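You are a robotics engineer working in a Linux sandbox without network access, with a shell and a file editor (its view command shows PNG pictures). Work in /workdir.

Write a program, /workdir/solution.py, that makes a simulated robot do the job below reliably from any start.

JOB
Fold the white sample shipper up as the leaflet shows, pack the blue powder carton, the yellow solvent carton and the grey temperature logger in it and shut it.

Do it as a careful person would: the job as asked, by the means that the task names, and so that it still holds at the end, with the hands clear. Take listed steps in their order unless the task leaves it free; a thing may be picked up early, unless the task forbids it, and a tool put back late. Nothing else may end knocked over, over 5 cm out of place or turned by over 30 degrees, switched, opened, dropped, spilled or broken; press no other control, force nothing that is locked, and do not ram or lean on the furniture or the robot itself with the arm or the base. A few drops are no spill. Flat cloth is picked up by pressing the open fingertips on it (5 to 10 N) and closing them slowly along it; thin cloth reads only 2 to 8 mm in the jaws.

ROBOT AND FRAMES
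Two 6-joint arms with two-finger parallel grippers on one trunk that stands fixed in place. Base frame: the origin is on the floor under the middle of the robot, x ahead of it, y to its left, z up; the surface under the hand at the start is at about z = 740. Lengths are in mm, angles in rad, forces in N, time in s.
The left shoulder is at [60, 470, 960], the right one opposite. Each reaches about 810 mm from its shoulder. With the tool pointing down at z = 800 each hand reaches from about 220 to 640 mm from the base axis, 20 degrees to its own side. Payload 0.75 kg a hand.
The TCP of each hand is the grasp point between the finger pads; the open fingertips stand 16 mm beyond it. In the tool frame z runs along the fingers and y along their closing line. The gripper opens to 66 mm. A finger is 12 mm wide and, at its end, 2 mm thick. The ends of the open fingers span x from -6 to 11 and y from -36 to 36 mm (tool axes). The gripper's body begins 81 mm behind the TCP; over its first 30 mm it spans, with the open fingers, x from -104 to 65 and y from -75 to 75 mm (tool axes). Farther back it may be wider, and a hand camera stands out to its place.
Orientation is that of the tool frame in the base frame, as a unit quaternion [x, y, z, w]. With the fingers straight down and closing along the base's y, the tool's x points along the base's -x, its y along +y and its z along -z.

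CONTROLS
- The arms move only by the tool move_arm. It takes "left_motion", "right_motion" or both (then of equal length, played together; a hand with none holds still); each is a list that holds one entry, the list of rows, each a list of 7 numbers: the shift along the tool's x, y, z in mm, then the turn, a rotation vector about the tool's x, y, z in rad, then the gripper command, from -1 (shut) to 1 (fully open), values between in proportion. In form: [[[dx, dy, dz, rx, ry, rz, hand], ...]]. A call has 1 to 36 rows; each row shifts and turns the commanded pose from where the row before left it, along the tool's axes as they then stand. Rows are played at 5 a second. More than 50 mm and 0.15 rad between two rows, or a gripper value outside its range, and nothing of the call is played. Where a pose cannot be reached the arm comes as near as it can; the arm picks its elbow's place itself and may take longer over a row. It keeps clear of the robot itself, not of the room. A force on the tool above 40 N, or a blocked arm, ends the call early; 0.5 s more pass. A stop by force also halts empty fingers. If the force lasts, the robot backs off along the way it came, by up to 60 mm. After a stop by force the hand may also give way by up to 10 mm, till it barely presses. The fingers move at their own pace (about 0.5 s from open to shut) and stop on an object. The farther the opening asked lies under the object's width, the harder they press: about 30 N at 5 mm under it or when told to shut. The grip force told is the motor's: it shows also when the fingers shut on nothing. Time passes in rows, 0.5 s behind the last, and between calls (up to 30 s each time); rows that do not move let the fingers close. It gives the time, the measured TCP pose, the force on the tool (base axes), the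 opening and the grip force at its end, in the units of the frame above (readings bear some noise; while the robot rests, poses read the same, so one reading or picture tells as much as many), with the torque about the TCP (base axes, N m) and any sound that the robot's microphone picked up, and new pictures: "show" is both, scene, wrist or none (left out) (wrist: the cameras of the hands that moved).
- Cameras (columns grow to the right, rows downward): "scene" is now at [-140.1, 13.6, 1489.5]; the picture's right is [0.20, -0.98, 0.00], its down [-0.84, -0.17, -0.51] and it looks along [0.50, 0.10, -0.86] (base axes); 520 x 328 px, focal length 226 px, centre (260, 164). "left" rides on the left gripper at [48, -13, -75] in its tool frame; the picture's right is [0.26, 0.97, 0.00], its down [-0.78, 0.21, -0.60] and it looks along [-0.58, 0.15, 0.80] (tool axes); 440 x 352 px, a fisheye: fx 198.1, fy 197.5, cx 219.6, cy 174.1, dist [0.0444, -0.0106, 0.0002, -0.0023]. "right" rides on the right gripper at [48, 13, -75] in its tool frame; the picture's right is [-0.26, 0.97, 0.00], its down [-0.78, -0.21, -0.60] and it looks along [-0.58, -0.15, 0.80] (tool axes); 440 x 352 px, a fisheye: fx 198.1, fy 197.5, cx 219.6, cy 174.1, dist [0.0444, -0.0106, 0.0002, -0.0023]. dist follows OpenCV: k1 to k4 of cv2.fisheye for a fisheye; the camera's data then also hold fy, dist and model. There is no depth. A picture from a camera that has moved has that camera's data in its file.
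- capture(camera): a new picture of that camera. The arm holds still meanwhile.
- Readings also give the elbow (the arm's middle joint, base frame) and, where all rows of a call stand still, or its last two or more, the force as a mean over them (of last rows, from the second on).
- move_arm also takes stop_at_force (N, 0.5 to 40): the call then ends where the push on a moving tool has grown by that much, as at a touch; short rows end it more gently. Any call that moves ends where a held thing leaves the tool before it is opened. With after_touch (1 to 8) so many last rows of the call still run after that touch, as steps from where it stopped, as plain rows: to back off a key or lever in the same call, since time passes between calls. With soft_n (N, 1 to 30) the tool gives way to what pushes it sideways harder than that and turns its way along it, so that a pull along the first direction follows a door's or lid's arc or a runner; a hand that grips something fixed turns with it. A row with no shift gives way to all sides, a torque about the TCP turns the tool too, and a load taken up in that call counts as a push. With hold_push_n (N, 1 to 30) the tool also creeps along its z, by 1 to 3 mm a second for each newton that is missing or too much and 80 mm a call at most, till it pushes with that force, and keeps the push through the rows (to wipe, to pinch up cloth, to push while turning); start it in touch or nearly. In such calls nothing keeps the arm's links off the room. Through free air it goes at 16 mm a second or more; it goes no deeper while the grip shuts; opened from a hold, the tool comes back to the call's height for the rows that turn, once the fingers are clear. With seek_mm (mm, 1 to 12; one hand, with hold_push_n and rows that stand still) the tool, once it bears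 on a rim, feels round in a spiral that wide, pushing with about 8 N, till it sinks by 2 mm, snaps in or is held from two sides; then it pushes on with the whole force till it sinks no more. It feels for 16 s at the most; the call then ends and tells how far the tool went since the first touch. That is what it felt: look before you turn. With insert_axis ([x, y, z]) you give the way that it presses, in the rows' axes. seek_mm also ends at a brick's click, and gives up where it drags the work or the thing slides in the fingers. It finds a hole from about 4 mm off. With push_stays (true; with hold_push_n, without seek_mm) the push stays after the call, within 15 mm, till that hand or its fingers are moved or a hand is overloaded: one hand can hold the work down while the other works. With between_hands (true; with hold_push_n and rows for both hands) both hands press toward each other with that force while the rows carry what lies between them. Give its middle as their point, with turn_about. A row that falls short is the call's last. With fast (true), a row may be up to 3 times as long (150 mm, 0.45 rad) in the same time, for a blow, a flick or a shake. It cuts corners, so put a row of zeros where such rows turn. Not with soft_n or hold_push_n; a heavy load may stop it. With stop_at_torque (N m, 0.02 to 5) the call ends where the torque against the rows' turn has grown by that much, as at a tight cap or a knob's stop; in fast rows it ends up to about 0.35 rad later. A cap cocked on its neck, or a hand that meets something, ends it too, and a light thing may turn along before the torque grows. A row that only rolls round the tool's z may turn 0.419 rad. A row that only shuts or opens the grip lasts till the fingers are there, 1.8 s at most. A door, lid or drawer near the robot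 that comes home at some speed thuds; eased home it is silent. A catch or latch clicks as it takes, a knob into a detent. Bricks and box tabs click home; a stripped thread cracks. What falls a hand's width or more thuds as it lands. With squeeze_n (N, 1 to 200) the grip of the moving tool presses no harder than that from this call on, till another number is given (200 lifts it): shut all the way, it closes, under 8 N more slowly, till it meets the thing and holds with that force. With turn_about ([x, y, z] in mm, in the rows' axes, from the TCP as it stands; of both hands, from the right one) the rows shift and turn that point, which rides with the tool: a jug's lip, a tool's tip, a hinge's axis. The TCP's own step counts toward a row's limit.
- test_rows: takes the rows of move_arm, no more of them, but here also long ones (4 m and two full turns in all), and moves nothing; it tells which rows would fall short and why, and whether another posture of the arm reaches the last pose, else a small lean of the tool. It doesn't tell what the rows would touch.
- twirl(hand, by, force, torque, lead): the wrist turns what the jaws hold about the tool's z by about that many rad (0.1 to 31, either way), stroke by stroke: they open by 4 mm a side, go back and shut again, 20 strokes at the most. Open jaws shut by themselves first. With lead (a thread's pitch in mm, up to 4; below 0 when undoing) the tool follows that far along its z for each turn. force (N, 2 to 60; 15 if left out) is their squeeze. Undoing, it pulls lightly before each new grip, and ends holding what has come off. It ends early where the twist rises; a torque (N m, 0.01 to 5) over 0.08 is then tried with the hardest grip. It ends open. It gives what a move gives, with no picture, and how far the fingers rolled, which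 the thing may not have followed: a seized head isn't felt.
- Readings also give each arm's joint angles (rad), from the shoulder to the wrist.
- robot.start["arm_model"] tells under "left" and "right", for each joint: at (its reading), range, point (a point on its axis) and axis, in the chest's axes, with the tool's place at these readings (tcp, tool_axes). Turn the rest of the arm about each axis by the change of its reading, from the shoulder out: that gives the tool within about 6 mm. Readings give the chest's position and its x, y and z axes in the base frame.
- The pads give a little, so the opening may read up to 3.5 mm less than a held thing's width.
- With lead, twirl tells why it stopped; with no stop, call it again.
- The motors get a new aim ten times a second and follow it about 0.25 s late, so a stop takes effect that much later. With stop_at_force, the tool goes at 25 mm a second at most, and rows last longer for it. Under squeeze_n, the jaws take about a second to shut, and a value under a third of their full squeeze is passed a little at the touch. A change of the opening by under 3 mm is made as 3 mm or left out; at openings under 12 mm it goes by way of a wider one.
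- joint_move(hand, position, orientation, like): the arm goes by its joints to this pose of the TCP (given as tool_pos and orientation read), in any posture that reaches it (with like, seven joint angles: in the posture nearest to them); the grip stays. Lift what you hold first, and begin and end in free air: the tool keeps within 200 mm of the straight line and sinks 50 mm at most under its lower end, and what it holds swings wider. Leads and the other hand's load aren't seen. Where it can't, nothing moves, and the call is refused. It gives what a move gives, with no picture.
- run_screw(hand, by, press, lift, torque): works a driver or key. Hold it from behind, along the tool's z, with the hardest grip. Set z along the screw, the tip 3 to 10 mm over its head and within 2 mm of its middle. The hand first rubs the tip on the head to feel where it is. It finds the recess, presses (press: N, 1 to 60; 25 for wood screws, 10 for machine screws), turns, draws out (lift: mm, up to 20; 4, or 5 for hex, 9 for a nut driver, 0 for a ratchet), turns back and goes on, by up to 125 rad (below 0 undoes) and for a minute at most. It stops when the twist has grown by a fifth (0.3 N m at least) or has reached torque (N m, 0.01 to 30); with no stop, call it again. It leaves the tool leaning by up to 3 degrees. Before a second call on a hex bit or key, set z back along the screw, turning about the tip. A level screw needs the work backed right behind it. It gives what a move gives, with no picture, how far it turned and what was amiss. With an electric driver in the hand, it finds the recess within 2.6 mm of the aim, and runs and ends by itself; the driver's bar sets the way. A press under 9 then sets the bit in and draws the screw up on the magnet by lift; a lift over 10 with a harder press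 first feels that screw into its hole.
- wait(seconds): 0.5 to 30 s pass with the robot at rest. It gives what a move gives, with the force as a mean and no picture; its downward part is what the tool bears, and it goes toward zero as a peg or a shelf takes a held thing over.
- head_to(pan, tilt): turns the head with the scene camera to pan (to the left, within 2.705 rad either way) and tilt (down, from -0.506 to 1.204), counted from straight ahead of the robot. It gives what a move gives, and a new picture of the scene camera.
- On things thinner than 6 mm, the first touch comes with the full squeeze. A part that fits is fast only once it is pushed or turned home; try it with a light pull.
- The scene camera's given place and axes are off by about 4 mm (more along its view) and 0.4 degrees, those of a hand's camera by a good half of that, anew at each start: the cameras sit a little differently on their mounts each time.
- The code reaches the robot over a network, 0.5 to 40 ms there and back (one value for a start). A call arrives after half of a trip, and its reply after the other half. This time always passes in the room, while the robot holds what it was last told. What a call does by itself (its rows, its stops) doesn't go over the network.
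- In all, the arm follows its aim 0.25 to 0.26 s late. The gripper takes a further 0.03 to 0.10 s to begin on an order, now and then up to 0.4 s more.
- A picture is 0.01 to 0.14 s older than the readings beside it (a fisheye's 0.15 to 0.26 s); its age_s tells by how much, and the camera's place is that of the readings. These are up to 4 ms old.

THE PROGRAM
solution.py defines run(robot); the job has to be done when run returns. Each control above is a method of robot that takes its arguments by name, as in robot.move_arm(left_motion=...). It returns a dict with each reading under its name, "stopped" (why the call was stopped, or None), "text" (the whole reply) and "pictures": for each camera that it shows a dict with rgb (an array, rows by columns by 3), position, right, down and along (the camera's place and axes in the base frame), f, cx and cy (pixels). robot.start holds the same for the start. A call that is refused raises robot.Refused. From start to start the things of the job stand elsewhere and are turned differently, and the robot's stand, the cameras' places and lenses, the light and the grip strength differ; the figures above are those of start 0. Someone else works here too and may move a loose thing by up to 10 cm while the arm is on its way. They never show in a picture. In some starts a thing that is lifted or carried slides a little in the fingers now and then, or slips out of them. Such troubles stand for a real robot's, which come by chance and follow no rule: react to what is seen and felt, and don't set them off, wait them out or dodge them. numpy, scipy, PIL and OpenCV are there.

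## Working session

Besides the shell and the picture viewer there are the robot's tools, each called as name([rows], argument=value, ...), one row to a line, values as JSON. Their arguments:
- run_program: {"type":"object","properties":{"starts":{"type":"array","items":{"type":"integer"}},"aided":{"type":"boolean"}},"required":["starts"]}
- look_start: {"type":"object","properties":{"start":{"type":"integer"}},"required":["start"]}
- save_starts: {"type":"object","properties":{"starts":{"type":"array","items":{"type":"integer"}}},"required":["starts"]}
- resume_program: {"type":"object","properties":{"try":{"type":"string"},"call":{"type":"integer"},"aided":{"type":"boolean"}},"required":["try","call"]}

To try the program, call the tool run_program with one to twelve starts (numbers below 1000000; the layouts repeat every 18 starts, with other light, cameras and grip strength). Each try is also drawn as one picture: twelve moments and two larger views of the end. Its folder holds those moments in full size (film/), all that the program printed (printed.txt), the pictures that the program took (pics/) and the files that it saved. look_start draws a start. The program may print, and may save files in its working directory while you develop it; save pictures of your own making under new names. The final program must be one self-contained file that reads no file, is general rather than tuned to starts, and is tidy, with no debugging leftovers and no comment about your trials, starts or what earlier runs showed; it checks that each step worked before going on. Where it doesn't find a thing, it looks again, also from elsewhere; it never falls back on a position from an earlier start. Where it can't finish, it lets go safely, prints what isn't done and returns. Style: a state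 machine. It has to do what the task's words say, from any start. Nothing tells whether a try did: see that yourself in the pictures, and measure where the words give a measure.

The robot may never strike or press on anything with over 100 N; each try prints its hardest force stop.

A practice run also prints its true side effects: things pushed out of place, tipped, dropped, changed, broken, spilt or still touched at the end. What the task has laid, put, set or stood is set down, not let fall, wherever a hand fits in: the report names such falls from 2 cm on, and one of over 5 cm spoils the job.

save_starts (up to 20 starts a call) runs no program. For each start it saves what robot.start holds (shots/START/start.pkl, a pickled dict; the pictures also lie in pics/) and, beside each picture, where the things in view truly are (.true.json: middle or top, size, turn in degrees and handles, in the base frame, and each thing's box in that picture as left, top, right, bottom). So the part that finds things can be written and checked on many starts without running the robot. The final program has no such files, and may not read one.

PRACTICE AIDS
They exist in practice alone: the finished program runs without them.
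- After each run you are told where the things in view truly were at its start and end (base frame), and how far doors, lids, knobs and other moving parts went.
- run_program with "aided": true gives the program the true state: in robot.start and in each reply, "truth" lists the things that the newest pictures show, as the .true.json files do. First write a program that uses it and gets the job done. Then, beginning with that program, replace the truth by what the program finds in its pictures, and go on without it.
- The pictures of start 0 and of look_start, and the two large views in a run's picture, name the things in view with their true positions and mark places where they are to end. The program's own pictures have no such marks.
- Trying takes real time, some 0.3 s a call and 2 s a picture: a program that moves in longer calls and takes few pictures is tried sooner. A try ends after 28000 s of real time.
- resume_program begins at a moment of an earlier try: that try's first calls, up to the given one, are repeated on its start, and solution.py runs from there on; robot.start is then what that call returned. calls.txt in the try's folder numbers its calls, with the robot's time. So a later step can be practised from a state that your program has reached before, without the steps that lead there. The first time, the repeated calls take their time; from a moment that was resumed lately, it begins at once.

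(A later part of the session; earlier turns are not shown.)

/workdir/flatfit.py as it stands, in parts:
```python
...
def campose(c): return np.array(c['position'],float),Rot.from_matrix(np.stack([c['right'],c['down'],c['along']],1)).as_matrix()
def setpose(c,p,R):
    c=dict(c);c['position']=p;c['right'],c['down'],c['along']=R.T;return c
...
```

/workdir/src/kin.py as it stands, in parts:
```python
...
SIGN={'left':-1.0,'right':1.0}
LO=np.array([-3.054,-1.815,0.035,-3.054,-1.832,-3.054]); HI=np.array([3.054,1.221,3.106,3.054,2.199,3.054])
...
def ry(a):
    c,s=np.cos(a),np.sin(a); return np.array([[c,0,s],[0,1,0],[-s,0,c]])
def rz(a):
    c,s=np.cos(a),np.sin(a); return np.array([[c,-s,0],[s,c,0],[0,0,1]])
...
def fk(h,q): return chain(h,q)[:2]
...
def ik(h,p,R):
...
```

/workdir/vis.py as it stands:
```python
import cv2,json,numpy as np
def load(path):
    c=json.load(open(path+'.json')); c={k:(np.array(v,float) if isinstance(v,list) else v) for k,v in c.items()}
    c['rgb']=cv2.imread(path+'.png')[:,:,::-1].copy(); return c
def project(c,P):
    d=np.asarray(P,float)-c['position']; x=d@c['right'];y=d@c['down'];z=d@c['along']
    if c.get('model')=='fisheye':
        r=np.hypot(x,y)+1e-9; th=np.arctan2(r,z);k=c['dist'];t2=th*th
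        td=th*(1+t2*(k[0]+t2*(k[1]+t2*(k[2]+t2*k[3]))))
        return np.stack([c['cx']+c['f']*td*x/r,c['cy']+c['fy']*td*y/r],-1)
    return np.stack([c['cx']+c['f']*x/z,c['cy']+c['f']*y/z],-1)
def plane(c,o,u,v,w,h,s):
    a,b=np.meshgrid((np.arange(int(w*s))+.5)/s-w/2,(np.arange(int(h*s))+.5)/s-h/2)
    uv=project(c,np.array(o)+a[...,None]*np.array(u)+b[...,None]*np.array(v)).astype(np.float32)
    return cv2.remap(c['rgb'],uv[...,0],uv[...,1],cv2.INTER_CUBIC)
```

View /workdir/tmp/a.png

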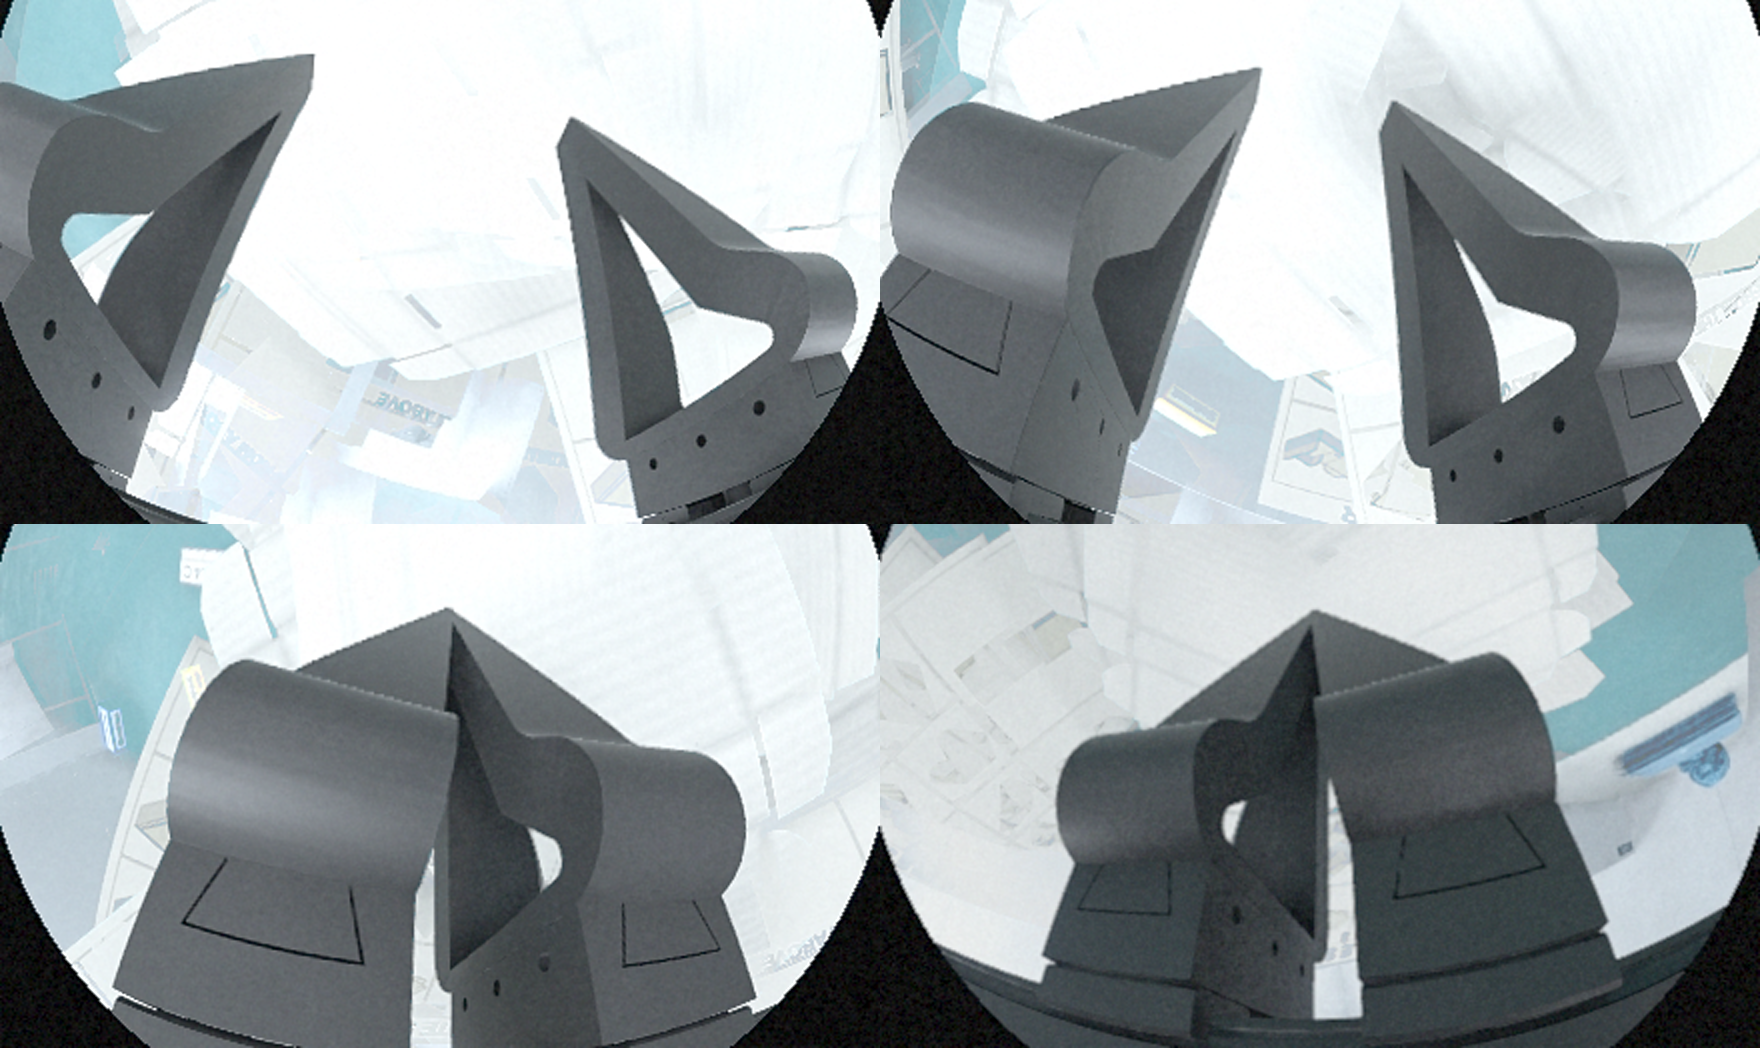

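```bash
cd /workdir; cat >> vis.py <<'E'
def rays(c,uv):
    uv=np.asarray(uv,float); a=(uv[...,0]-c['cx'])/c['f']; b=(uv[...,1]-c['cy'])/c.get('fy',c['f'])
    if c.get('model')=='fisheye':
        td=np.hypot(a,b)+1e-9; th=td.copy();k=c['dist']
        for _ in range(8):
            t2=th*th; th=td/(1+t2*(k[0]+t2*(k[1]+t2*(k[2]+t2*k[3]))))
        a,b,z=a/td*np.sin(th),b/td*np.sin(th),np.cos(th)
    else: z=np.ones_like(a)
    d=a[...,None]*c['right']+b[...,None]*c['down']+z[...,None]*c['along']
    return d/np.linalg.norm(d,axis=-1,keepdims=True)
E
python3 -c "
from flatfit import *
import pickle
np.set_printoptions(precision=1,suppress=True,linewidth=200)
st=pickle.load(open('shots/2/start.pkl','rb'))
c=st['pictures']['left'];R=Rot.from_quat(st['left_orientation']).as_matrix();p=np.array(st['left_tool_pos'])
p0,R0=campose(c); c=setpose(c,R.T@(p0-p),R.T@R0); print(c['position'],c['right'],c['down'],c['along'])
def hit(u,v,y):
    d=rays(c,[(u+.5)/2-.5,(v+.5)/2-.5+90]); return c['position']+d*(y-c['position'][1])/d[1]
for u,v in [(571,117),(557,147),(597,440),(620,460),(722,247),(770,253),(810,290),(790,365),(758,407)]: print('R',u,v,hit(u,v,33))
for u,v in [(314,55),(311,86),(175,395),(160,130),(75,120),(30,220),(49,329)]: print('L',u,v,hit(u,v,-33))
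def tri(a,b,dy):
    d1=rays(c,[(a[0]+.5)/2-.5,(a[1]+.5)/2-.5+90]);d2=rays(c,[(b[0]+.5)/2-.5,(b[1]+.5)/2-.5+90])
    t=np.linalg.lstsq(np.c_[d1,-d2],[0,dy,0],rcond=None)[0]; return c['position']+d1*t[0]
print('hole',tri((758,407),(1558-880,425),16.5),tri((758,407),(544,962-524),33))
print('tipR',tri((571,117),(1393-880,101),16.5),'tipL',tri((314,55),(1260-880,68),-16.5))
print('knuckle outer',tri((820,254),(700,752-524),33), tri((845,357),(722,895-524),33))
print('plate',tri((1685-880,362),(722,895-524),16.5), tri((1700-880,425),(756,998-524),16.5))
print('back of finger',tri((1595-880,240),(637,742-524),16.5))
"

```

```text
[ 47.6 -11.9 -75.5] [0.3 1.  0. ] [-0.8  0.2 -0.6] [-0.6  0.2  0.8]
R 571 117 [10.  33.  11.2]
R 557 147 [ 0.7 33.  10.8]
R 597 440 [-14.5  33.  -59. ]
R 620 460 [ -9.3  33.  -64.3]
R 722 247 [ 23.9  33.  -46.6]
R 770 253 [ 29.2  33.  -52.7]
R 810 290 [ 30.9  33.  -59.8]
R 790 365 [ 24.4  33.  -65.1]
R 758 407 [ 18.3  33.  -67.2]
L 314 55 [  9.1 -33.   13.1]
L 311 86 [  0.4 -33.   13.7]
L 175 395 [ -6.5 -33.  -61.7]
L 160 130 [ 25.7 -33.  -48.4]
L 75 120 [ 32.8 -33.  -58.2]
L 30 220 [ 29.6 -33.  -64.7]
L 49 329 [ 22.1 -33.  -68.2]
hole [ 13.   41.2 -65.6] [ 14.   39.7 -65.9]
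tipR [ 9.6 33.5 12.3] tipL [  8.9 -33.1  13.6]
knuckle outer [ 26.6  58.2 -47.6] [ 21.9  56.  -64.8]
plate [ 24.7  36.1 -65.3] [ 21.3  40.2 -72.7]
back of finger [ 20.7  38.4 -41.3]
```

```bash
cd /workdir
cat > src/exp.py <<'E'
import pickle,sys
np.set_printoptions(precision=1, suppress=True, linewidth=200)
rad=np.radians
CAL={'left':rad([-0.76,0.25,-0.29,1.33,1.15,1.29]),'right':rad([-0.48,0.01,-0.54,-0.03,2.16,0.66])}
def tool(az,tilt,roll): return rz(rad(az))@ry(np.pi-rad(tilt))@rz(rad(roll))
SHORT={'left side':'LS','right side':'RS','left front ear':'LFE','right front ear':'RFE','left back ear':'LBE','right back ear':'RBE','front wall':'FW','wall top':'WT','inner wall':'IW','back wall':'BW','lid':'LID','lid flap':'FL','left lid wing':'LW','right lid wing':'RW'}
class X:
    def __init__(s,robot):
        s.r=robot;s.last=robot.start;s.cmd={h:s.read(h) for h in SIGN};s.g={h:66. for h in SIGN};s.n=0;s.log=[]
        s.goal={h:s.true(h) for h in SIGN}; s.ang={}; s.truth()
    def read(s,h): return np.array(s.last[h+'_tool_pos'],float),Rot.from_quat(s.last[h+'_orientation']).as_matrix()
    def true(s,h): return fk(h,ik(h,*s.read(h))+CAL[h])
    def truth(s):
        for t in s.last.get('truth',[]):
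            n=t['name'][21:]
            if t['name']=='white sample shipper': s.o=np.array([*t['centre'][:2],740.]);s.yaw=t['yaw'];s.z=(t['centre'][2],t['tilt'])
            elif n in SHORT: s.ang[SHORT[n]]=round(t['now'])
    def W(s,p): return s.o+rz(rad(s.yaw))@np.array(p,float)
    def B(s,p): return rz(rad(s.yaw)).T@(p-s.o)
    def pose(s,p,az,tilt,roll,tip=(5,0,15)):
        R=tool(az+s.yaw,tilt,roll); return s.W(p)-R@np.array(tip,float),R
    def move(s,step=30,still=0,tag='',**kw):
        paths={h:kw.pop(h) for h in SIGN if h in kw}; seq={}
        for h,ws in paths.items():
            out=[];p0,R0=s.goal[h]
            for w in ws:
                if isinstance(w,(int,float)): s.g[h]=w; out.append((p0,R0,s.g[h])); continue
                p,R=w; rv=Rot.from_matrix(R0.T@R).as_rotvec()
                n=int(max(1,np.ceil(np.linalg.norm(p-p0)/step),np.ceil(np.linalg.norm(rv)/.14)))
                out+=[(p0+(p-p0)*k/n,R0@Rot.from_rotvec(rv*k/n).as_matrix(),s.g[h]) for k in range(1,n+1)];p0,R0=p,R
            seq[h]=out;s.goal[h]=(p0,R0)
        n=max(map(len,seq.values()))+still
        rows={}
        for h,out in seq.items():
            rows[h]=[];pc,Rc=s.cmd[h]
            for p,R,g in out+[out[-1]]*(n-len(out)):
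                q=ik(h,p,R)
                assert q is not None and (q>LO).all() and (q<HI).all(),(h,p,q)
                p,R=fk(h,q-CAL[h])
                rows[h].append([float(x) for x in (*(Rc.T@(p-pc)),*Rot.from_matrix(Rc.T@R).as_rotvec(),g/33-1)]);pc,Rc=p,R
            s.cmd[h]=(pc,Rc)
        for i in range(0,n,36):
            k=kw if i+36>=n else {a:b for a,b in kw.items() if a!='show'}
            s.last=s.r.move_arm(**{h+'_motion':[r[i:i+36]] for h,r in rows.items()},**k);s.n+=1
            if s.last['stopped']: print('STOP',s.last['text'][:300])
        if kw.get('show'): s.truth()
        s.log.append((dict(s.cmd),{k:v for k,v in s.last.items() if k!='pictures'}))
        msg=''
        for h in seq:
            msg+=f" {h[0]} err{rz(rad(s.yaw)).T@(s.true(h)[0]-s.goal[h][0])} F{rz(rad(s.yaw)).T@s.last[h+'_contact_force']} w{s.last[h+'_width']}"
        snd=[l for l in s.last['text'].split('\n') if 'sound' in l or 'heard' in l]
        print(s.n,tag,msg,*snd,s.state() if kw.get('show') else '')
    def state(s): return f"box {s.o[:2]} {s.yaw} {s.z} "+' '.join(f'{k}={v}' for k,v in s.ang.items() if v)
    def look(s,tag='',cam='scene'):
        s.last={**s.last,**s.r.capture(camera=cam)};s.n+=1;s.truth();print(s.n,tag,s.state())
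    def wait(s,t): s.last=s.r.wait(seconds=t);s.n+=1
E
cat > e1.py <<'E'
def run(robot):
    x=X(robot)
    x.move(left=[x.pose([-170,0,120],0,45,90,(5,10,15))],right=[0,x.pose([0,-20,100],90,35,0)])
    print(tool(0,45,90))
    for z in (30,15,10,5,0,-5,-10): x.move(right=[x.pose([0,-20,z],90,35,0,(10,0,15))],still=2,tag=f'z{z}')
    P=lambda a,z,t=45:x.pose([a,0,z],0,t,-90,(5,-10,15))
    x.move(left=[20,P(-150,60)])
    for z in (30,15,10,5,0,-3): x.move(left=[P(-145,z)],still=2,tag=f'z{z}')
    for a in (-138,-133,-129,-125,-121): x.move(left=[P(a,-3)],still=2,tag=f'x{a}',show='wrist')
    for a,z in [(-121,5),(-120,12),(-119,20),(-115,28),(-108,35),(-98,38),(-86,35)]: x.move(left=[P(a,z)],step=3,still=2,tag=f'{a} {z}',show='both')
    x.move(left=[P(-130,70)],show='both')
    x.wait(5);x.look()
    x.wait(20);x.look()
E
cat > mk.sh <<'E'
#!/bin/bash
cat "$@" > /workdir/solution.py
E
chmod +x mk.sh; sed -i 's/x.move(left=\[x.pose(\[-170,0,120\],0,45,90,(5,10,15))\]/x.move(left=[x.pose([-170,0,120],0,45,-90,(5,10,15))]/' e1.py; python3 -c "
exec(open('src/kin.py').read());exec(open('src/exp.py').read())
print(tool(0,45,-90))"; ./mk.sh src/kin.py src/exp.py e1.py
```

```text
[[-0.  -0.7  0.7]
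 [-1.   0.   0. ]
 [-0.  -0.7 -0.7]]
```

```bash
cd /workdir; sed -i 's/t,-90,(5,-10,15))/t,-90,(5,11,15))/; /print(tool/d' e1.py; ./mk.sh src/kin.py src/exp.py e1.py
```

```text
(no output)
```

run_program(starts=[2], aided=true)

```text
start 2: the program ran to its end; ended at 62 s after 32 calls; force stops 0; side effects: none; picture: runs/004_start2/film.png
truly, at the start (base frame, mm): white sample shipper middle [431.0, 125.0, 741.0], turned -23.0 degrees; blue powder carton middle [351.0, -355.0, 755.0], turned -36.0 degrees; white sample shipper inside top [432.0, 127.0, 743.0], turned -23.0 degrees; yellow solvent carton middle [403.0, -133.0, 755.0], turned 165.0 degrees; grey temperature logger middle [309.0, -78.0, 749.0], turned -129.0 degrees; white sample shipper left front ear middle [300.0, 91.0, 741.0], turned to -0.0 degrees (shut 90.0, open 0.0); white sample shipper left side middle [332.0, 167.0, 741.0], turned to 0.0 degrees (shut 90.0, open 0.0); white sample shipper front wall middle [400.0, 51.0, 741.0], turned to -0.0 degrees (shut 90.0, open 0.0); white sample shipper wall top middle [390.0, 28.0, 741.0], turned to -0.0 degrees (shut 90.0, open 0.0); white sample shipper inner wall middle [381.0, 5.0, 741.0], turned to 0.0 degrees (shut 90.0, open 0.0); white sample shipper left back ear middle [363.0, 241.0, 741.0], turned to 0.0 degrees (shut 90.0, open 0.0); white sample shipper back wall middle [463.0, 200.0, 741.0], turned to -0.0 degrees (shut 90.0, open 0.0); white sample shipper right front ear middle [499.0, 7.0, 741.0], turned to -0.0 degrees (shut 90.0, open 0.0); white sample shipper right side middle [531.0, 83.0, 741.0], turned to 0.0 degrees (shut 90.0, open 0.0); white sample shipper left lid wing middle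 [403.0, 310.0, 741.0], turned to 0.0 degrees (shut 90.0, open 0.0); white sample shipper lid middle [492.0, 269.0, 741.0], turned to -0.0 degrees (shut 90.0, open 0.0)
truly, at the end (base frame, mm): white sample shipper middle [431.0, 125.0, 741.0], turned -23.0 degrees; blue powder carton middle [351.0, -355.0, 755.0], turned -36.0 degrees; white sample shipper inside top [432.0, 127.0, 743.0], turned -23.0 degrees; yellow solvent carton middle [403.0, -133.0, 755.0], turned 165.0 degrees; grey temperature logger middle [309.0, -78.0, 749.0], turned -129.0 degrees; white sample shipper wall top middle [390.0, 28.0, 741.0], turned to -0.0 degrees (shut 90.0, open 0.0); white sample shipper inner wall middle [381.0, 5.0, 741.0], turned to 0.0 degrees (shut 90.0, open 0.0); white sample shipper front wall middle [400.0, 51.0, 741.0], turned to -0.0 degrees (shut 90.0, open 0.0); white sample shipper right front ear middle [499.0, 7.0, 741.0], turned to -0.0 degrees (shut 90.0, open 0.0); white sample shipper left front ear middle [300.0, 91.0, 741.0], turned to -0.0 degrees (shut 90.0, open 0.0); white sample shipper right side middle [531.0, 83.0, 741.0], turned to 0.0 degrees (shut 90.0, open 0.0); white sample shipper left side middle [332.0, 167.0, 741.0], turned to 0.0 degrees (shut 90.0, open 0.0); white sample shipper back wall middle [463.0, 200.0, 741.0], turned to -0.0 degrees (shut 90.0, open 0.0); white sample shipper right back ear middle [562.0, 157.0, 741.0], turned to 0.0 degrees (shut 90.0, open 0.0); white sample shipper left back ear middle [363.0, 241.0, 741.0], turned to 0.0 degrees (shut 90.0, open 0.0); white sample shipper left lid wing middle [403.0, 310.0, 741.0], turned to 0.0 degrees (shut 90.0, open 0.0)
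truly, parts that move: white sample shipper left front ear turns from 90 (shut) to 0 (open) degrees: -0 at the start, -0 to -0 on the way, -0 at the end; white sample shipper left side turns from 90 (shut) to 0 (open) degrees: 0 at the start, 0 to 0 on the way, 0 at the end; white sample shipper front wall turns from 90 (shut) to 0 (open) degrees: -0 at the start, -0 to -0 on the way, -0 at the end; white sample shipper wall top turns from 90 (shut) to 0 (open) degrees: -0 at the start, -0 to -0 on the way, -0 at the end; white sample shipper inner wall turns from 90 (shut) to 0 (open) degrees: 0 at the start, 0 to 0 on the way, 0 at the end; white sample shipper left back ear turns from 90 (shut) to 0 (open) degrees: 0 at the start, 0 to 0 on the way, 0 at the end; white sample shipper back wall turns from 90 (shut) to 0 (open) degrees: -0 at the start, -0 to -0 on the way, -0 at the end; white sample shipper right front ear turns from 90 (shut) to 0 (open) degrees: -0 at the start, -0 to -0 on the way, -0 at the end
1   l err[14.2 -7.5 16.4] F[ 7.6 -6.  -1.7] w65.9 r err[ 22.2 -77.   38. ] F[ -2.8 -14.7  -0.2] w0.0 
2 z30  r err[ 15.7 -81.5  44.2] F[0.8 3.  3.9] w0.0 
3 z15  r err[ 14.1 -84.   44.1] F[1.2 4.2 4.1] w0.0 
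4 z10  r err[ 12.5 -84.5  44. ] F[1.2 3.8 4.1] w0.0 
5 z5  r err[ 11.6 -84.3  44.4] F[1.4 4.1 3.6] w0.0 
6 z0  r err[ 11.2 -84.8  44.2] F[0.8 3.8 3.1] w0.0 
7 z-5  r err[ 10.5 -86.3  44.1] F[1.1 2.  3.1] w0.0 
8 z-10  r err[  9.5 -86.3  44.6] F[0.5 3.7 3.7] w0.0 
9   l err[-6.2 -8.3 76.4] F[ 0.1 -0.1 -0.3] w20.0 
10 z30  l err[-10.1  -7.3 104.8] F[-3.3  0.1  2.8] w20.0 
11 z15  l err[ -9.4  -7.4 118.2] F[-1.1 -0.2  4.4] w20.0 
12 z10  l err[-10.1  -6.4 118.1] F[-3.9  0.5  3. ] w20.0 
13 z5  l err[-10.1  -6.4 123.1] F[-2.3  0.9  2.8] w20.0 
14 z0  l err[ -9.9  -6.2 124.5] F[-3.   0.7  2.7] w20.0 
15 z-3  l err[ -9.8  -6.3 127.4] F[-3.9  1.9  4.1] w20.0 
16 x-138  l err[-10.9  -5.6 125.3] F[-7.2  4.2  1.5] w20.0 box [431. 125.] -23.0 (741.0, 0) 
17 x-133  l err[-10.8  -6.5 124.2] F[-7.   4.   1.5] w20.0 box [431. 125.] -23.0 (741.0, 0) 
18 x-129  l err[-11.9  -6.3 124.3] F[-7.3  5.3  1.3] w20.0 box [431. 125.] -23.0 (741.0, 0) 
19 x-125  l err[-11.6  -7.2 124.1] F[-8.3  4.7  1. ] w20.0 box [431. 125.] -23.0 (741.0, 0) 
20 x-121  l err[-11.   -7.9 123.3] F[-7.8  4.2  1.6] w20.0 box [431. 125.] -23.0 (741.0, 0) 
21 -121 5  l err[-12.4  -8.3 115.2] F[-2.   0.9 -2.6] w20.0 box [431. 125.] -23.0 (741.0, 0) 
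22 -120 12  l err[-12.   -9.  111.5] F[ 0.5  0.3 -6.6] w20.0 box [431. 125.] -23.0 (741.0, 0) 
23 -119 20  l err[-11.6 -10.2 110.5] F[-0.2 -0.1 -6.4] w20.0 box [431. 125.] -23.0 (741.0, 0) 
24 -115 28  l err[-11.4 -12.4 109.2] F[ 0.3 -0.2 -7.8] w20.0 box [431. 125.] -23.0 (741.0, 0) 
25 -108 35  l err[-10.9 -13.9 109.8] F[-1.4  1.9 -6.2] w20.0 box [431. 125.] -23.0 (741.0, 0) 
26 -98 38  l err[ -9.4 -16.3 118.1] F[-5.7  4.8 -0.5] w20.0 box [431. 125.] -23.0 (741.0, 0) 
27 -86 35  l err[-11.4 -16.5 118.2] F[-8.3  4.7  0.9] w20.0 box [431. 125.] -23.0 (741.0, 0) 
28   l err[ -1.  -14.9 115.9] F[ 8.3 -6.3 -3. ] w20.0 box [431. 125.] -23.0 (741.0, 0) 
30  box [431. 125.] -23.0 (741.0, 0) 
32  box [431. 125.] -23.0 (741.0, 0)
```

```bash
cd /workdir; python3 - <<'E'
s=open('src/exp.py').read()
s=s.replace("snd=[l for l in s.last['text'].split('\\n') if 'sound' in l or 'heard' in l]","snd=[l[:400] for l in s.last['text'].split('\\n') if not l.startswith(('time_s','left_','right_','chest','head pan','truth')) and 'joints allow' not in l]")
open('src/exp.py','w').write(s)
E
cat > e1b.py <<'E'
def run(robot):
    x=X(robot)
    x.move(left=[x.pose([-170,0,120],0,45,-90,(5,10,15))],right=[0,x.pose([0,-20,100],90,35,0)],show='scene')
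    print(x.last['text'])
E
./mk.sh src/kin.py src/exp.py e1b.py; python3 -c "
import cv2,glob,numpy as np
f=sorted(glob.glob('runs/004_start2/film/*'));print(f,cv2.imread(f[0]).shape)
cv2.imwrite('tmp/a.png',np.hstack([cv2.imread(f[i]) for i in (1,5)]))"
```

```text
['runs/004_start2/film/00_0s.png', 'runs/004_start2/film/01_11s.png', 'runs/004_start2/film/02_17s.png', 'runs/004_start2/film/03_25s.png', 'runs/004_start2/film/04_27s.png', 'runs/004_start2/film/05_30s.png', 'runs/004_start2/film/06_31s.png', 'runs/004_start2/film/07_35s.png', 'runs/004_start2/film/08_36s.png', 'runs/004_start2/film/09_42s.png', 'runs/004_start2/film/10_62s.png', 'runs/004_start2/film/11_62s.png'] (400, 640, 3)
```

View /workdir/tmp/a.png

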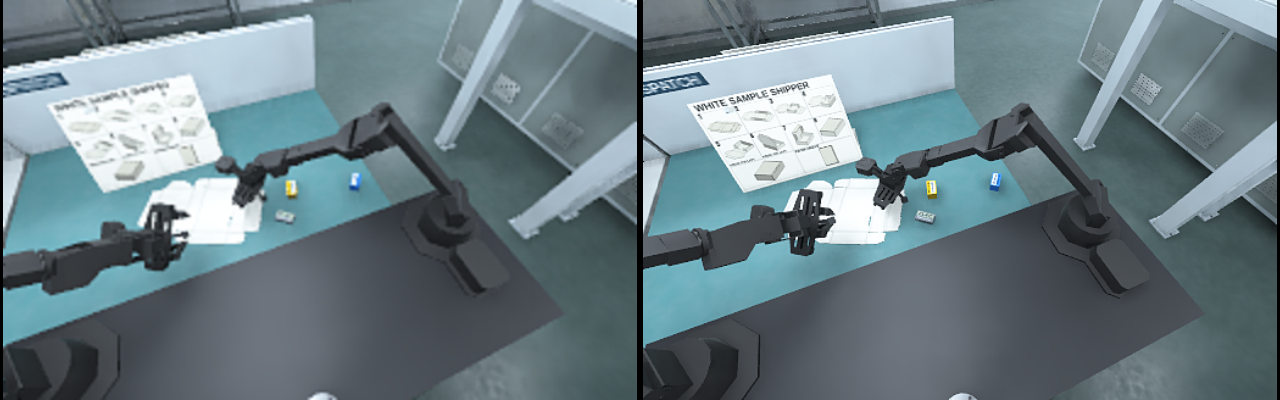

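run_program(starts=[2], aided=true)

```text
start 2: the program ran to its end; ended at 3 s after 1 calls; force stops 0; side effects: none; picture: runs/005_start2/film.png
truly, at the start (base frame, mm): white sample shipper middle [431.0, 125.0, 741.0], turned -23.0 degrees; blue powder carton middle [351.0, -355.0, 755.0], turned -36.0 degrees; white sample shipper inside top [432.0, 127.0, 743.0], turned -23.0 degrees; yellow solvent carton middle [403.0, -133.0, 755.0], turned 165.0 degrees; grey temperature logger middle [309.0, -78.0, 749.0], turned -129.0 degrees; white sample shipper left front ear middle [300.0, 91.0, 741.0], turned to -0.0 degrees (shut 90.0, open 0.0); white sample shipper left side middle [332.0, 167.0, 741.0], turned to 0.0 degrees (shut 90.0, open 0.0); white sample shipper front wall middle [400.0, 51.0, 741.0], turned to -0.0 degrees (shut 90.0, open 0.0); white sample shipper wall top middle [390.0, 28.0, 741.0], turned to -0.0 degrees (shut 90.0, open 0.0); white sample shipper inner wall middle [381.0, 5.0, 741.0], turned to 0.0 degrees (shut 90.0, open 0.0); white sample shipper left back ear middle [363.0, 241.0, 741.0], turned to 0.0 degrees (shut 90.0, open 0.0); white sample shipper back wall middle [463.0, 200.0, 741.0], turned to -0.0 degrees (shut 90.0, open 0.0); white sample shipper right front ear middle [499.0, 7.0, 741.0], turned to -0.0 degrees (shut 90.0, open 0.0); white sample shipper right side middle [531.0, 83.0, 741.0], turned to 0.0 degrees (shut 90.0, open 0.0); white sample shipper left lid wing middle [403.0, 310.0, 741.0], turned to 0.0 degrees (shut 90.0, open 0.0); white sample shipper lid middle [492.0, 269.0, 741.0], turned to -0.0 degrees (shut 90.0, open 0.0)
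truly, at the end (base frame, mm): white sample shipper middle [431.0, 125.0, 741.0], turned -23.0 degrees; blue powder carton middle [351.0, -355.0, 755.0], turned -36.0 degrees; white sample shipper inside top [432.0, 127.0, 743.0], turned -23.0 degrees; yellow solvent carton middle [403.0, -133.0, 755.0], turned 165.0 degrees; grey temperature logger middle [309.0, -78.0, 749.0], turned -129.0 degrees; white sample shipper wall top middle [390.0, 28.0, 741.0], turned to -0.0 degrees (shut 90.0, open 0.0); white sample shipper front wall middle [400.0, 51.0, 741.0], turned to -0.0 degrees (shut 90.0, open 0.0); white sample shipper inner wall middle [381.0, 5.0, 741.0], turned to 0.0 degrees (shut 90.0, open 0.0); white sample shipper left side middle [332.0, 167.0, 741.0], turned to 0.0 degrees (shut 90.0, open 0.0); white sample shipper right front ear middle [499.0, 7.0, 741.0], turned to -0.0 degrees (shut 90.0, open 0.0); white sample shipper left back ear middle [363.0, 241.0, 741.0], turned to 0.0 degrees (shut 90.0, open 0.0); white sample shipper left front ear middle [300.0, 91.0, 741.0], turned to -0.0 degrees (shut 90.0, open 0.0); white sample shipper right side middle [531.0, 83.0, 741.0], turned to 0.0 degrees (shut 90.0, open 0.0); white sample shipper left lid wing middle [403.0, 310.0, 741.0], turned to 0.0 degrees (shut 90.0, open 0.0); white sample shipper back wall middle [463.0, 200.0, 741.0], turned to -0.0 degrees (shut 90.0, open 0.0); white sample shipper right back ear middle [562.0, 157.0, 741.0], turned to 0.0 degrees (shut 90.0, open 0.0)
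truly, parts that move: white sample shipper left front ear turns from 90 (shut) to 0 (open) degrees: -0 at the start, -0 to -0 on the way, -0 at the end; white sample shipper left side turns from 90 (shut) to 0 (open) degrees: 0 at the start, 0 to 0 on the way, 0 at the end; white sample shipper front wall turns from 90 (shut) to 0 (open) degrees: -0 at the start, -0 to -0 on the way, -0 at the end; white sample shipper wall top turns from 90 (shut) to 0 (open) degrees: -0 at the start, -0 to -0 on the way, -0 at the end; white sample shipper inner wall turns from 90 (shut) to 0 (open) degrees: 0 at the start, 0 to 0 on the way, 0 at the end; white sample shipper left back ear turns from 90 (shut) to 0 (open) degrees: 0 at the start, 0 to 0 on the way, 0 at the end; white sample shipper back wall turns from 90 (shut) to 0 (open) degrees: -0 at the start, -0 to -0 on the way, -0 at the end; white sample shipper right front ear turns from 90 (shut) to 0 (open) degrees: -0 at the start, -0 to -0 on the way, -0 at the end
1   l err[14.2 -7.5 16.4] F[ 7.6 -6.  -1.7] w65.9 r err[ 22.2 -77.   38. ] F[ -2.8 -14.7  -0.2] w0.0 left hand out of reach, approached as far as the arm can: row 9 (row 9: joint 6 at its end (1 is at the shoulder); short by 7.0 mm and 0.052 rad) box [431. 125.] -23.0 (741.0, 0) 
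time_s: 2.7
left_tool_pos: [278.1, 179.2, 895.2]
left_orientation: [-0.43, 0.837, -0.283, 0.185]
left_contact_force: [4.7, -8.5, -1.7]
left_wrist_torque: [0.11, -0.08, 0.19]
left_width: 65.9
left_finger_force: 0.0
left_joint angles: [1.129, -0.061, 0.0, 2.424, -1.131, 0.414, 3.058]
left_elbow: [78.2, 433.1, 1262.9]
left hand out of reach, approached as far as the arm can: row 9 (row 9: joint 6 at its end (1 is at the shoulder); short by 7.0 mm and 0.052 rad)
right_tool_pos: [410.1, 29.3, 893.0]
right_orientation: [-0.399, 0.887, 0.125, 0.196]
right_contact_force: [-8.3, -12.4, -0.2]
right_wrist_torque: [-0.12, 0.06, 0.0]
right_width: 0.0
right_finger_force: 25.5
right_joint angles: [0.953, 0.668, 0.0, 1.197, 0.024, 0.808, 0.094]
right_elbow: [195.1, -280.0, 1158.9]
left joints allow a turn about the tool's z of: [6.109, 0.0]
right joints allow a turn about the tool's z of: [2.967, -3.142]
chest position: [0.1, -0.0, 959.9]
chest axes: [[1.0, 0.0, 0.0], [0.0, 1.0, 0.0], [0.0, 0.0, 1.0]]
head pan, tilt: [-0.379, 0.972]
```

```bash
cd /workdir; python3 - <<'E'
s=open('src/exp.py').read()
s=s.replace("assert q is not None and (q>LO).all() and (q<HI).all(),(h,p,q)","assert q is not None and (q-CAL[h]>LO).all() and (q-CAL[h]<HI).all(),(h,p,q)")
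s=s.replace("""                n=int(max(1,np.ceil(np.linalg.norm(p-p0)/step),np.ceil(np.linalg.norm(rv)/.14)))
""","""                n=int(max(1,np.ceil(np.linalg.norm(p-p0)/step),np.ceil(np.linalg.norm(rv)/.14)))
                if joint:
                    qa,qb=ik(h,p0,R0),ik(h,p,R)
                    while True:
                        ps=[fk(h,qa+(qb-qa)*k/n) for k in range(n+1)]
                        if all(np.linalg.norm(a[0]-b[0])<45 and Rot.from_matrix(a[1].T@b[1]).magnitude()<.145 for a,b in zip(ps,ps[1:])): break
                        n+=1
                    out+=[(*a,s.g[h]) for a in ps[1:]];p0,R0=p,R;continue
""").replace("still=0,tag=''","still=0,tag='',joint=False")
s=s.replace("            if s.last['stopped']: print('STOP',s.last['text'][:300])","            if s.last['stopped']: print('STOP',s.last['stopped'])\n            if 'out of reach' in s.last['text']: raise RuntimeError(s.last['text'])")
open('src/exp.py','w').write(s)
E
cat > e1.py <<'E'
def run(robot):
    x=X(robot)
    P=lambda a,z,t=40:x.pose([a,0,z],0,t,90,(5,-11,15))
    x.move(left=[20,P(-150,100)],right=[0,x.pose([20,-30,100],90,35,0)],joint=True)
    for z in (30,15,10,5,0,-5,-10): x.move(right=[x.pose([20,-30,z],90,35,0,(10,0,15))],still=2,tag=f'z{z}')
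    for z in (30,15,10,5,0,-3): x.move(left=[P(-145,z)],still=2,tag=f'z{z}')
    for a in (-138,-133,-129,-125,-121): x.move(left=[P(a,-3)],still=2,tag=f'x{a}',show='wrist')
    for a,z in [(-121,5),(-120,12),(-119,20),(-115,28),(-108,35),(-98,38),(-86,35)]: x.move(left=[P(a,z)],step=3,still=2,tag=f'{a} {z}',show='both')
    x.move(left=[P(-130,70)],show='both')
    x.wait(5);x.look()
    x.wait(20);x.look()
E
./mk.sh src/kin.py src/exp.py e1.py
```

```text
(no output)
```

run_program(starts=[2], aided=true)

```text
start 2: the program crashed; ended at 14 s after 9 calls; force stops 0; side effects: shipper is still touched; picture: runs/006_start2/film.png
truly, at the start (base frame, mm): white sample shipper middle [431.0, 125.0, 741.0], turned -23.0 degrees; blue powder carton middle [351.0, -355.0, 755.0], turned -36.0 degrees; white sample shipper inside top [432.0, 127.0, 743.0], turned -23.0 degrees; yellow solvent carton middle [403.0, -133.0, 755.0], turned 165.0 degrees; grey temperature logger middle [309.0, -78.0, 749.0], turned -129.0 degrees; white sample shipper left front ear middle [300.0, 91.0, 741.0], turned to -0.0 degrees (shut 90.0, open 0.0); white sample shipper left side middle [332.0, 167.0, 741.0], turned to 0.0 degrees (shut 90.0, open 0.0); white sample shipper front wall middle [400.0, 51.0, 741.0], turned to -0.0 degrees (shut 90.0, open 0.0); white sample shipper wall top middle [390.0, 28.0, 741.0], turned to -0.0 degrees (shut 90.0, open 0.0); white sample shipper inner wall middle [381.0, 5.0, 741.0], turned to 0.0 degrees (shut 90.0, open 0.0); white sample shipper left back ear middle [363.0, 241.0, 741.0], turned to 0.0 degrees (shut 90.0, open 0.0); white sample shipper back wall middle [463.0, 200.0, 741.0], turned to -0.0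 degrees (shut 90.0, open 0.0); white sample shipper right front ear middle [499.0, 7.0, 741.0], turned to -0.0 degrees (shut 90.0, open 0.0); white sample shipper right side middle [531.0, 83.0, 741.0], turned to 0.0 degrees (shut 90.0, open 0.0); white sample shipper left lid wing middle [403.0, 310.0, 741.0], turned to 0.0 degrees (shut 90.0, open 0.0); white sample shipper lid middle [492.0, 269.0, 741.0], turned to -0.0 degrees (shut 90.0, open 0.0)
truly, at the end (base frame, mm): white sample shipper middle [434.0, 130.0, 741.0], turned -23.0 degrees; blue powder carton middle [351.0, -355.0, 755.0], turned -36.0 degrees; white sample shipper inside top [435.0, 132.0, 743.0], turned -23.0 degrees; yellow solvent carton middle [403.0, -133.0, 755.0], turned 165.0 degrees; grey temperature logger middle [309.0, -78.0, 749.0], turned -129.0 degrees; white sample shipper front wall middle [403.0, 56.0, 742.0], turned to 0.0 degrees (shut 90.0, open 0.0); white sample shipper wall top middle [393.0, 33.0, 742.0], turned to -0.0 degrees (shut 90.0, open 0.0); white sample shipper left side middle [334.0, 172.0, 742.0], turned to 0.0 degrees (shut 90.0, open 0.0); white sample shipper right side middle [534.0, 88.0, 741.0], turned to 0.0 degrees (shut 90.0, open 0.0); white sample shipper inner wall middle [384.0, 10.0, 742.0], turned to -0.0 degrees (shut 90.0, open 0.0); white sample shipper right front ear middle [501.0, 12.0, 742.0], turned to 0.0 degrees (shut 90.0, open 0.0); white sample shipper left front ear middle [302.0, 96.0, 742.0], turned to 0.0 degrees (shut 90.0, open 0.0); white sample shipper back wall middle [465.0, 205.0, 741.0], turned to 0.0 degrees (shut 90.0, open 0.0); white sample shipper left back ear middle [366.0, 246.0, 742.0], turned to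 0.0 degrees (shut 90.0, open 0.0); white sample shipper right back ear middle [565.0, 162.0, 742.0], turned to 0.0 degrees (shut 90.0, open 0.0); white sample shipper lid middle [495.0, 274.0, 742.0], turned to -0.0 degrees (shut 90.0, open 0.0)
truly, parts that move: white sample shipper left front ear turns from 90 (shut) to 0 (open) degrees: -0 at the start, -0 to -0 on the way, 0 at the end; white sample shipper left side turns from 90 (shut) to 0 (open) degrees: 0 at the start, 0 to 0 on the way, 0 at the end; white sample shipper front wall turns from 90 (shut) to 0 (open) degrees: -0 at the start, -0 to -0 on the way, 0 at the end; white sample shipper wall top turns from 90 (shut) to 0 (open) degrees: -0 at the start, -0 to -0 on the way, -0 at the end; white sample shipper inner wall turns from 90 (shut) to 0 (open) degrees: 0 at the start, 0 to 0 on the way, -0 at the end; white sample shipper left back ear turns from 90 (shut) to 0 (open) degrees: 0 at the start, 0 to 0 on the way, 0 at the end; white sample shipper back wall turns from 90 (shut) to 0 (open) degrees: -0 at the start, -0 to -0 on the way, 0 at the end; white sample shipper right front ear turns from 90 (shut) to 0 (open) degrees: -0 at the start, -0 to -0 on the way, 0 at the end
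1   l err[ 2.3 -0.5 -3.3] F[ 6.9 -6.1 -4.4] w19.6 r err[ 3.3 -0.8  2.4] F[ -3.8 -18.4   0.8] w0.0 
2 z30  r err[ 2.8 -1.2  1.8] F[ -2.6 -12.6   3.1] w0.0 
3 z15  r err[ 2.4 -1.   3. ] F[ -2.4 -10.    4.3] w0.0 
4 z10  r err[ 2.6 -1.2  1.9] F[ -2.8 -12.6   4.6] w0.0 
5 z5  r err[ 1.7 -0.9  2. ] F[ -3.1 -13.2   4.3] w0.0 
6 z0  r err[ 1.6 -0.5  4.7] F[ -4.5 -17.5   7.6] w0.0 
7 z-5  r err[1.9 1.4 9.7] F[ -3.6 -17.6   8.5] w0.0 
8 z-10  r err[ 2.4  3.6 14.6] F[ -4.1 -16.3  10.8] w0.0 
Traceback (most recent call last):
  File "solution.py", line 101, in run
    for z in (30,15,10,5,0,-3): x.move(left=[P(-145,z)],still=2,tag=f'z{z}')
                                ~~~~~~^^^^^^^^^^^^^^^^^^^^^^^^^^^^^^^^^^^^^^
  File "solution.py", line 84, in move
    if 'out of reach' in s.last['text']: raise RuntimeError(s.last['text'])
                                         ^^^^^^^^^^^^^^^^^^^^^^^^^^^^^^^^^^
RuntimeError: time_s: 14.3
left_tool_pos: [285.9, 168.4, 816.8]
left_orientation: [0.798, 0.494, 0.182, 0.295]
left_contact_force: [1.7, -1.4, 3.9]
left_wrist_torque: [0.0, 0.27, -0.05]
left_width: 19.6
left_finger_force: 0.1
left_joint angles: [1.147, 0.248, 0.0, 2.424, -1.822, 0.436, 0.831]
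left_elbow: [114.0, 350.0, 1236.1]
left hand out of reach, approached as far as the arm can: row 3 (row 3: the arm would meet the robot's body; short by 22.0 mm and 0.0 rad)
right_tool_pos: [439.8, 96.8, 763.2]
right_orientation: [-0.527, 0.787, 0.169, 0.271]
right_contact_force: [-10.5, -13.4, 10.7]
right_wrist_torque: [-0.33, 0.19, 0.08]
right_width: 0.0
right_finger_force: 25.1
right_joint angles: [0.944, 1.075, 0.0, 0.935, 0.255, 0.506, -0.421]
right_elbow: [231.0, -232.9, 1050.1]
left joints allow a turn about the tool's z of: [0.698, 0.0]
chest position: [-0.0, -0.1, 959.9]
chest axes: [[1.0, 0.0, 0.0001], [0.0, 1.0, 0.0001], [-0.0001, -0.0001, 1.0]]
head pan, tilt: [-0.379, 0.972]
```

```bash
cd /workdir
cat > e1.py <<'E'
def run(robot):
    x=X(robot)
    D=lambda z:x.pose([0,20,z],0,0,0,(5,0,16))
    x.move(left=[66,D(60)],right=[x.goal['right']],joint=True)
    x.move(left=[D(-15)],step=10,still=2,show='scene')
    o0,y0=x.o.copy(),x.yaw; ws=[]
    for k in np.linspace(0,1,21)[1:]:
        x.o=o0+k*(np.array([390,80,740])-o0);x.yaw=y0+k*(-90-y0);ws.append(D(-15))
    x.move(left=ws,still=2,show='scene')
    p,R=x.goal['left'];x.move(left=[(p+[0,0,100],R)],show='scene')
    P=lambda a,z,t=35:x.pose([a,0,z],0,t,90,(5,-11,16))
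    H=lambda z:x.pose([30,0,z],150,30,0,(10,0,16))
    x.move(left=[20,P(-150,100)],right=[0,H(100)],joint=True)
    x.move(right=[H(-25)],step=10,still=2,show='scene')
    for z in (10,0,-5): x.move(left=[P(-145,z)],still=2,tag=f'z{z}')
    for a in (-135,-129,-123,-117): x.move(left=[P(a,-5)],still=2,tag=f'x{a}',show='wrist')
    for a,z in [(-117,5),(-117,12),(-116,20),(-112,28),(-106,35),(-98,38),(-86,35)]: x.move(left=[P(a,z)],step=3,still=2,tag=f'{a} {z}',show='both')
    x.move(left=[P(-130,70)],show='both')
    x.wait(5);x.look()
    x.wait(20);x.look()
E
./mk.sh src/kin.py src/exp.py e1.py
```

```text
(no output)
```

run_program(starts=[2], aided=true)

```text
start 2: the program crashed; ended at 11 s after 4 calls; force stops 0; side effects: none; picture: runs/007_start2/film.png
truly, at the start (base frame, mm): white sample shipper middle [431.0, 125.0, 741.0], turned -23.0 degrees; blue powder carton middle [351.0, -355.0, 755.0], turned -36.0 degrees; white sample shipper inside top [432.0, 127.0, 743.0], turned -23.0 degrees; yellow solvent carton middle [403.0, -133.0, 755.0], turned 165.0 degrees; grey temperature logger middle [309.0, -78.0, 749.0], turned -129.0 degrees; white sample shipper left front ear middle [300.0, 91.0, 741.0], turned to -0.0 degrees (shut 90.0, open 0.0); white sample shipper left side middle [332.0, 167.0, 741.0], turned to 0.0 degrees (shut 90.0, open 0.0); white sample shipper front wall middle [400.0, 51.0, 741.0], turned to -0.0 degrees (shut 90.0, open 0.0); white sample shipper wall top middle [390.0, 28.0, 741.0], turned to -0.0 degrees (shut 90.0, open 0.0); white sample shipper inner wall middle [381.0, 5.0, 741.0], turned to 0.0 degrees (shut 90.0, open 0.0); white sample shipper left back ear middle [363.0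, 241.0, 741.0], turned to 0.0 degrees (shut 90.0, open 0.0); white sample shipper back wall middle [463.0, 200.0, 741.0], turned to -0.0 degrees (shut 90.0, open 0.0); white sample shipper right front ear middle [499.0, 7.0, 741.0], turned to -0.0 degrees (shut 90.0, open 0.0); white sample shipper right side middle [531.0, 83.0, 741.0], turned to 0.0 degrees (shut 90.0, open 0.0); white sample shipper left lid wing middle [403.0, 310.0, 741.0], turned to 0.0 degrees (shut 90.0, open 0.0); white sample shipper lid middle [492.0, 269.0, 741.0], turned to -0.0 degrees (shut 90.0, open 0.0)
truly, at the end (base frame, mm): white sample shipper middle [411.0, 91.0, 741.0], turned -33.0 degrees; blue powder carton middle [351.0, -355.0, 755.0], turned -36.0 degrees; white sample shipper inside top [412.0, 92.0, 743.0], turned -33.0 degrees; yellow solvent carton middle [403.0, -133.0, 755.0], turned 165.0 degrees; grey temperature logger middle [309.0, -78.0, 749.0], turned -129.0 degrees; white sample shipper front wall middle [367.0, 23.0, 742.0], turned to 0.0 degrees (shut 90.0, open 0.0); white sample shipper back wall middle [455.0, 158.0, 742.0], turned to 0.0 degrees (shut 90.0, open 0.0); white sample shipper wall top middle [354.0, 2.0, 742.0], turned to -0.0 degrees (shut 90.0, open 0.0); white sample shipper right side middle [502.0, 32.0, 742.0], turned to 0.3 degrees (shut 90.0, open 0.0); white sample shipper left side middle [320.0, 150.0, 742.0], turned to 0.3 degrees (shut 90.0, open 0.0); white sample shipper inner wall middle [340.0, -18.0, 742.0], turned to -0.0 degrees (shut 90.0, open 0.0); white sample shipper right front ear middle [457.0, -38.0, 742.0], turned to 0.0 degrees (shut 90.0, open 0.0); white sample shipper left front ear middle [275.0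, 80.0, 742.0], turned to 0.0 degrees (shut 90.0, open 0.0); white sample shipper right back ear middle [545.0, 99.0, 742.0], turned to 0.2 degrees (shut 90.0, open 0.0); white sample shipper left back ear middle [364.0, 217.0, 742.0], turned to 0.3 degrees (shut 90.0, open 0.0); white sample shipper lid middle [496.0, 222.0, 742.0], turned to -0.0 degrees (shut 90.0, open 0.0)
truly, parts that move: white sample shipper left front ear turns from 90 (shut) to 0 (open) degrees: -0 at the start, -0 to -0 on the way, 0 at the end; white sample shipper left side turns from 90 (shut) to 0 (open) degrees: 0 at the start, 0 to 0.3 on the way, 0.3 at the end; white sample shipper front wall turns from 90 (shut) to 0 (open) degrees: -0 at the start, -0 to -0 on the way, 0 at the end; white sample shipper wall top turns from 90 (shut) to 0 (open) degrees: -0 at the start, -0 to -0 on the way, -0 at the end; white sample shipper inner wall turns from 90 (shut) to 0 (open) degrees: 0 at the start, 0 to 0 on the way, -0 at the end; white sample shipper left back ear turns from 90 (shut) to 0 (open) degrees: 0 at the start, 0 to 0.3 on the way, 0.3 at the end; white sample shipper back wall turns from 90 (shut) to 0 (open) degrees: -0 at the start, -0 to 0.1 on the way, 0 at the end; white sample shipper right front ear turns from 90 (shut) to 0 (open) degrees: -0 at the start, -0 to -0 on the way, 0 at the end
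1   l err[ 2.1 -5.3  9.1] F[ 3.  -0.8  4.4] w65.9 r err[-0.   0.1  0. ] F[-0.6 -1.4 -1. ] w65.9 
2   l err[ 4.3 -3.5 16.6] F[-3.   0.7 17. ] w65.9 box [432. 125.] -23.0 (741.0, 0) 
3   l err[ 9.5  7.  17.3] F[-8.8  7.1 13.6] w65.5 box [414.  91.] -33.0 (741.0, 0) 
4   l err[ -4.6   1.3 -18.4] F[-2.5 -0.6 -6.7] w65.9 box [411.  91.] -33.0 (741.0, 0) 
Traceback (most recent call last):
  File "solution.py", line 108, in run
    x.move(left=[20,P(-150,100)],right=[0,H(100)],joint=True)
    ~~~~~~^^^^^^^^^^^^^^^^^^^^^^^^^^^^^^^^^^^^^^^^^^^^^^^^^^^
  File "solution.py", line 64, in move
    ps=[fk(h,qa+(qb-qa)*k/n) for k in range(n+1)]
                 ~~^~~
TypeError: unsupported operand type(s) for -: 'NoneType' and 'float'
```

```bash
cd /workdir; sed -i 's/D=lambda z:x.pose(\[0,20,z\],0,0,0,(5,0,16))/D=lambda z:x.pose([-109,80,z],0,0,0,(5,0,16))/; s/x.move(left=\[66,D(60)\]/x.move(left=[36,D(60)]/; s/D(-15)/D(-8)/g' e1.py; ./mk.sh src/kin.py src/exp.py e1.py
```

```text
(no output)
```

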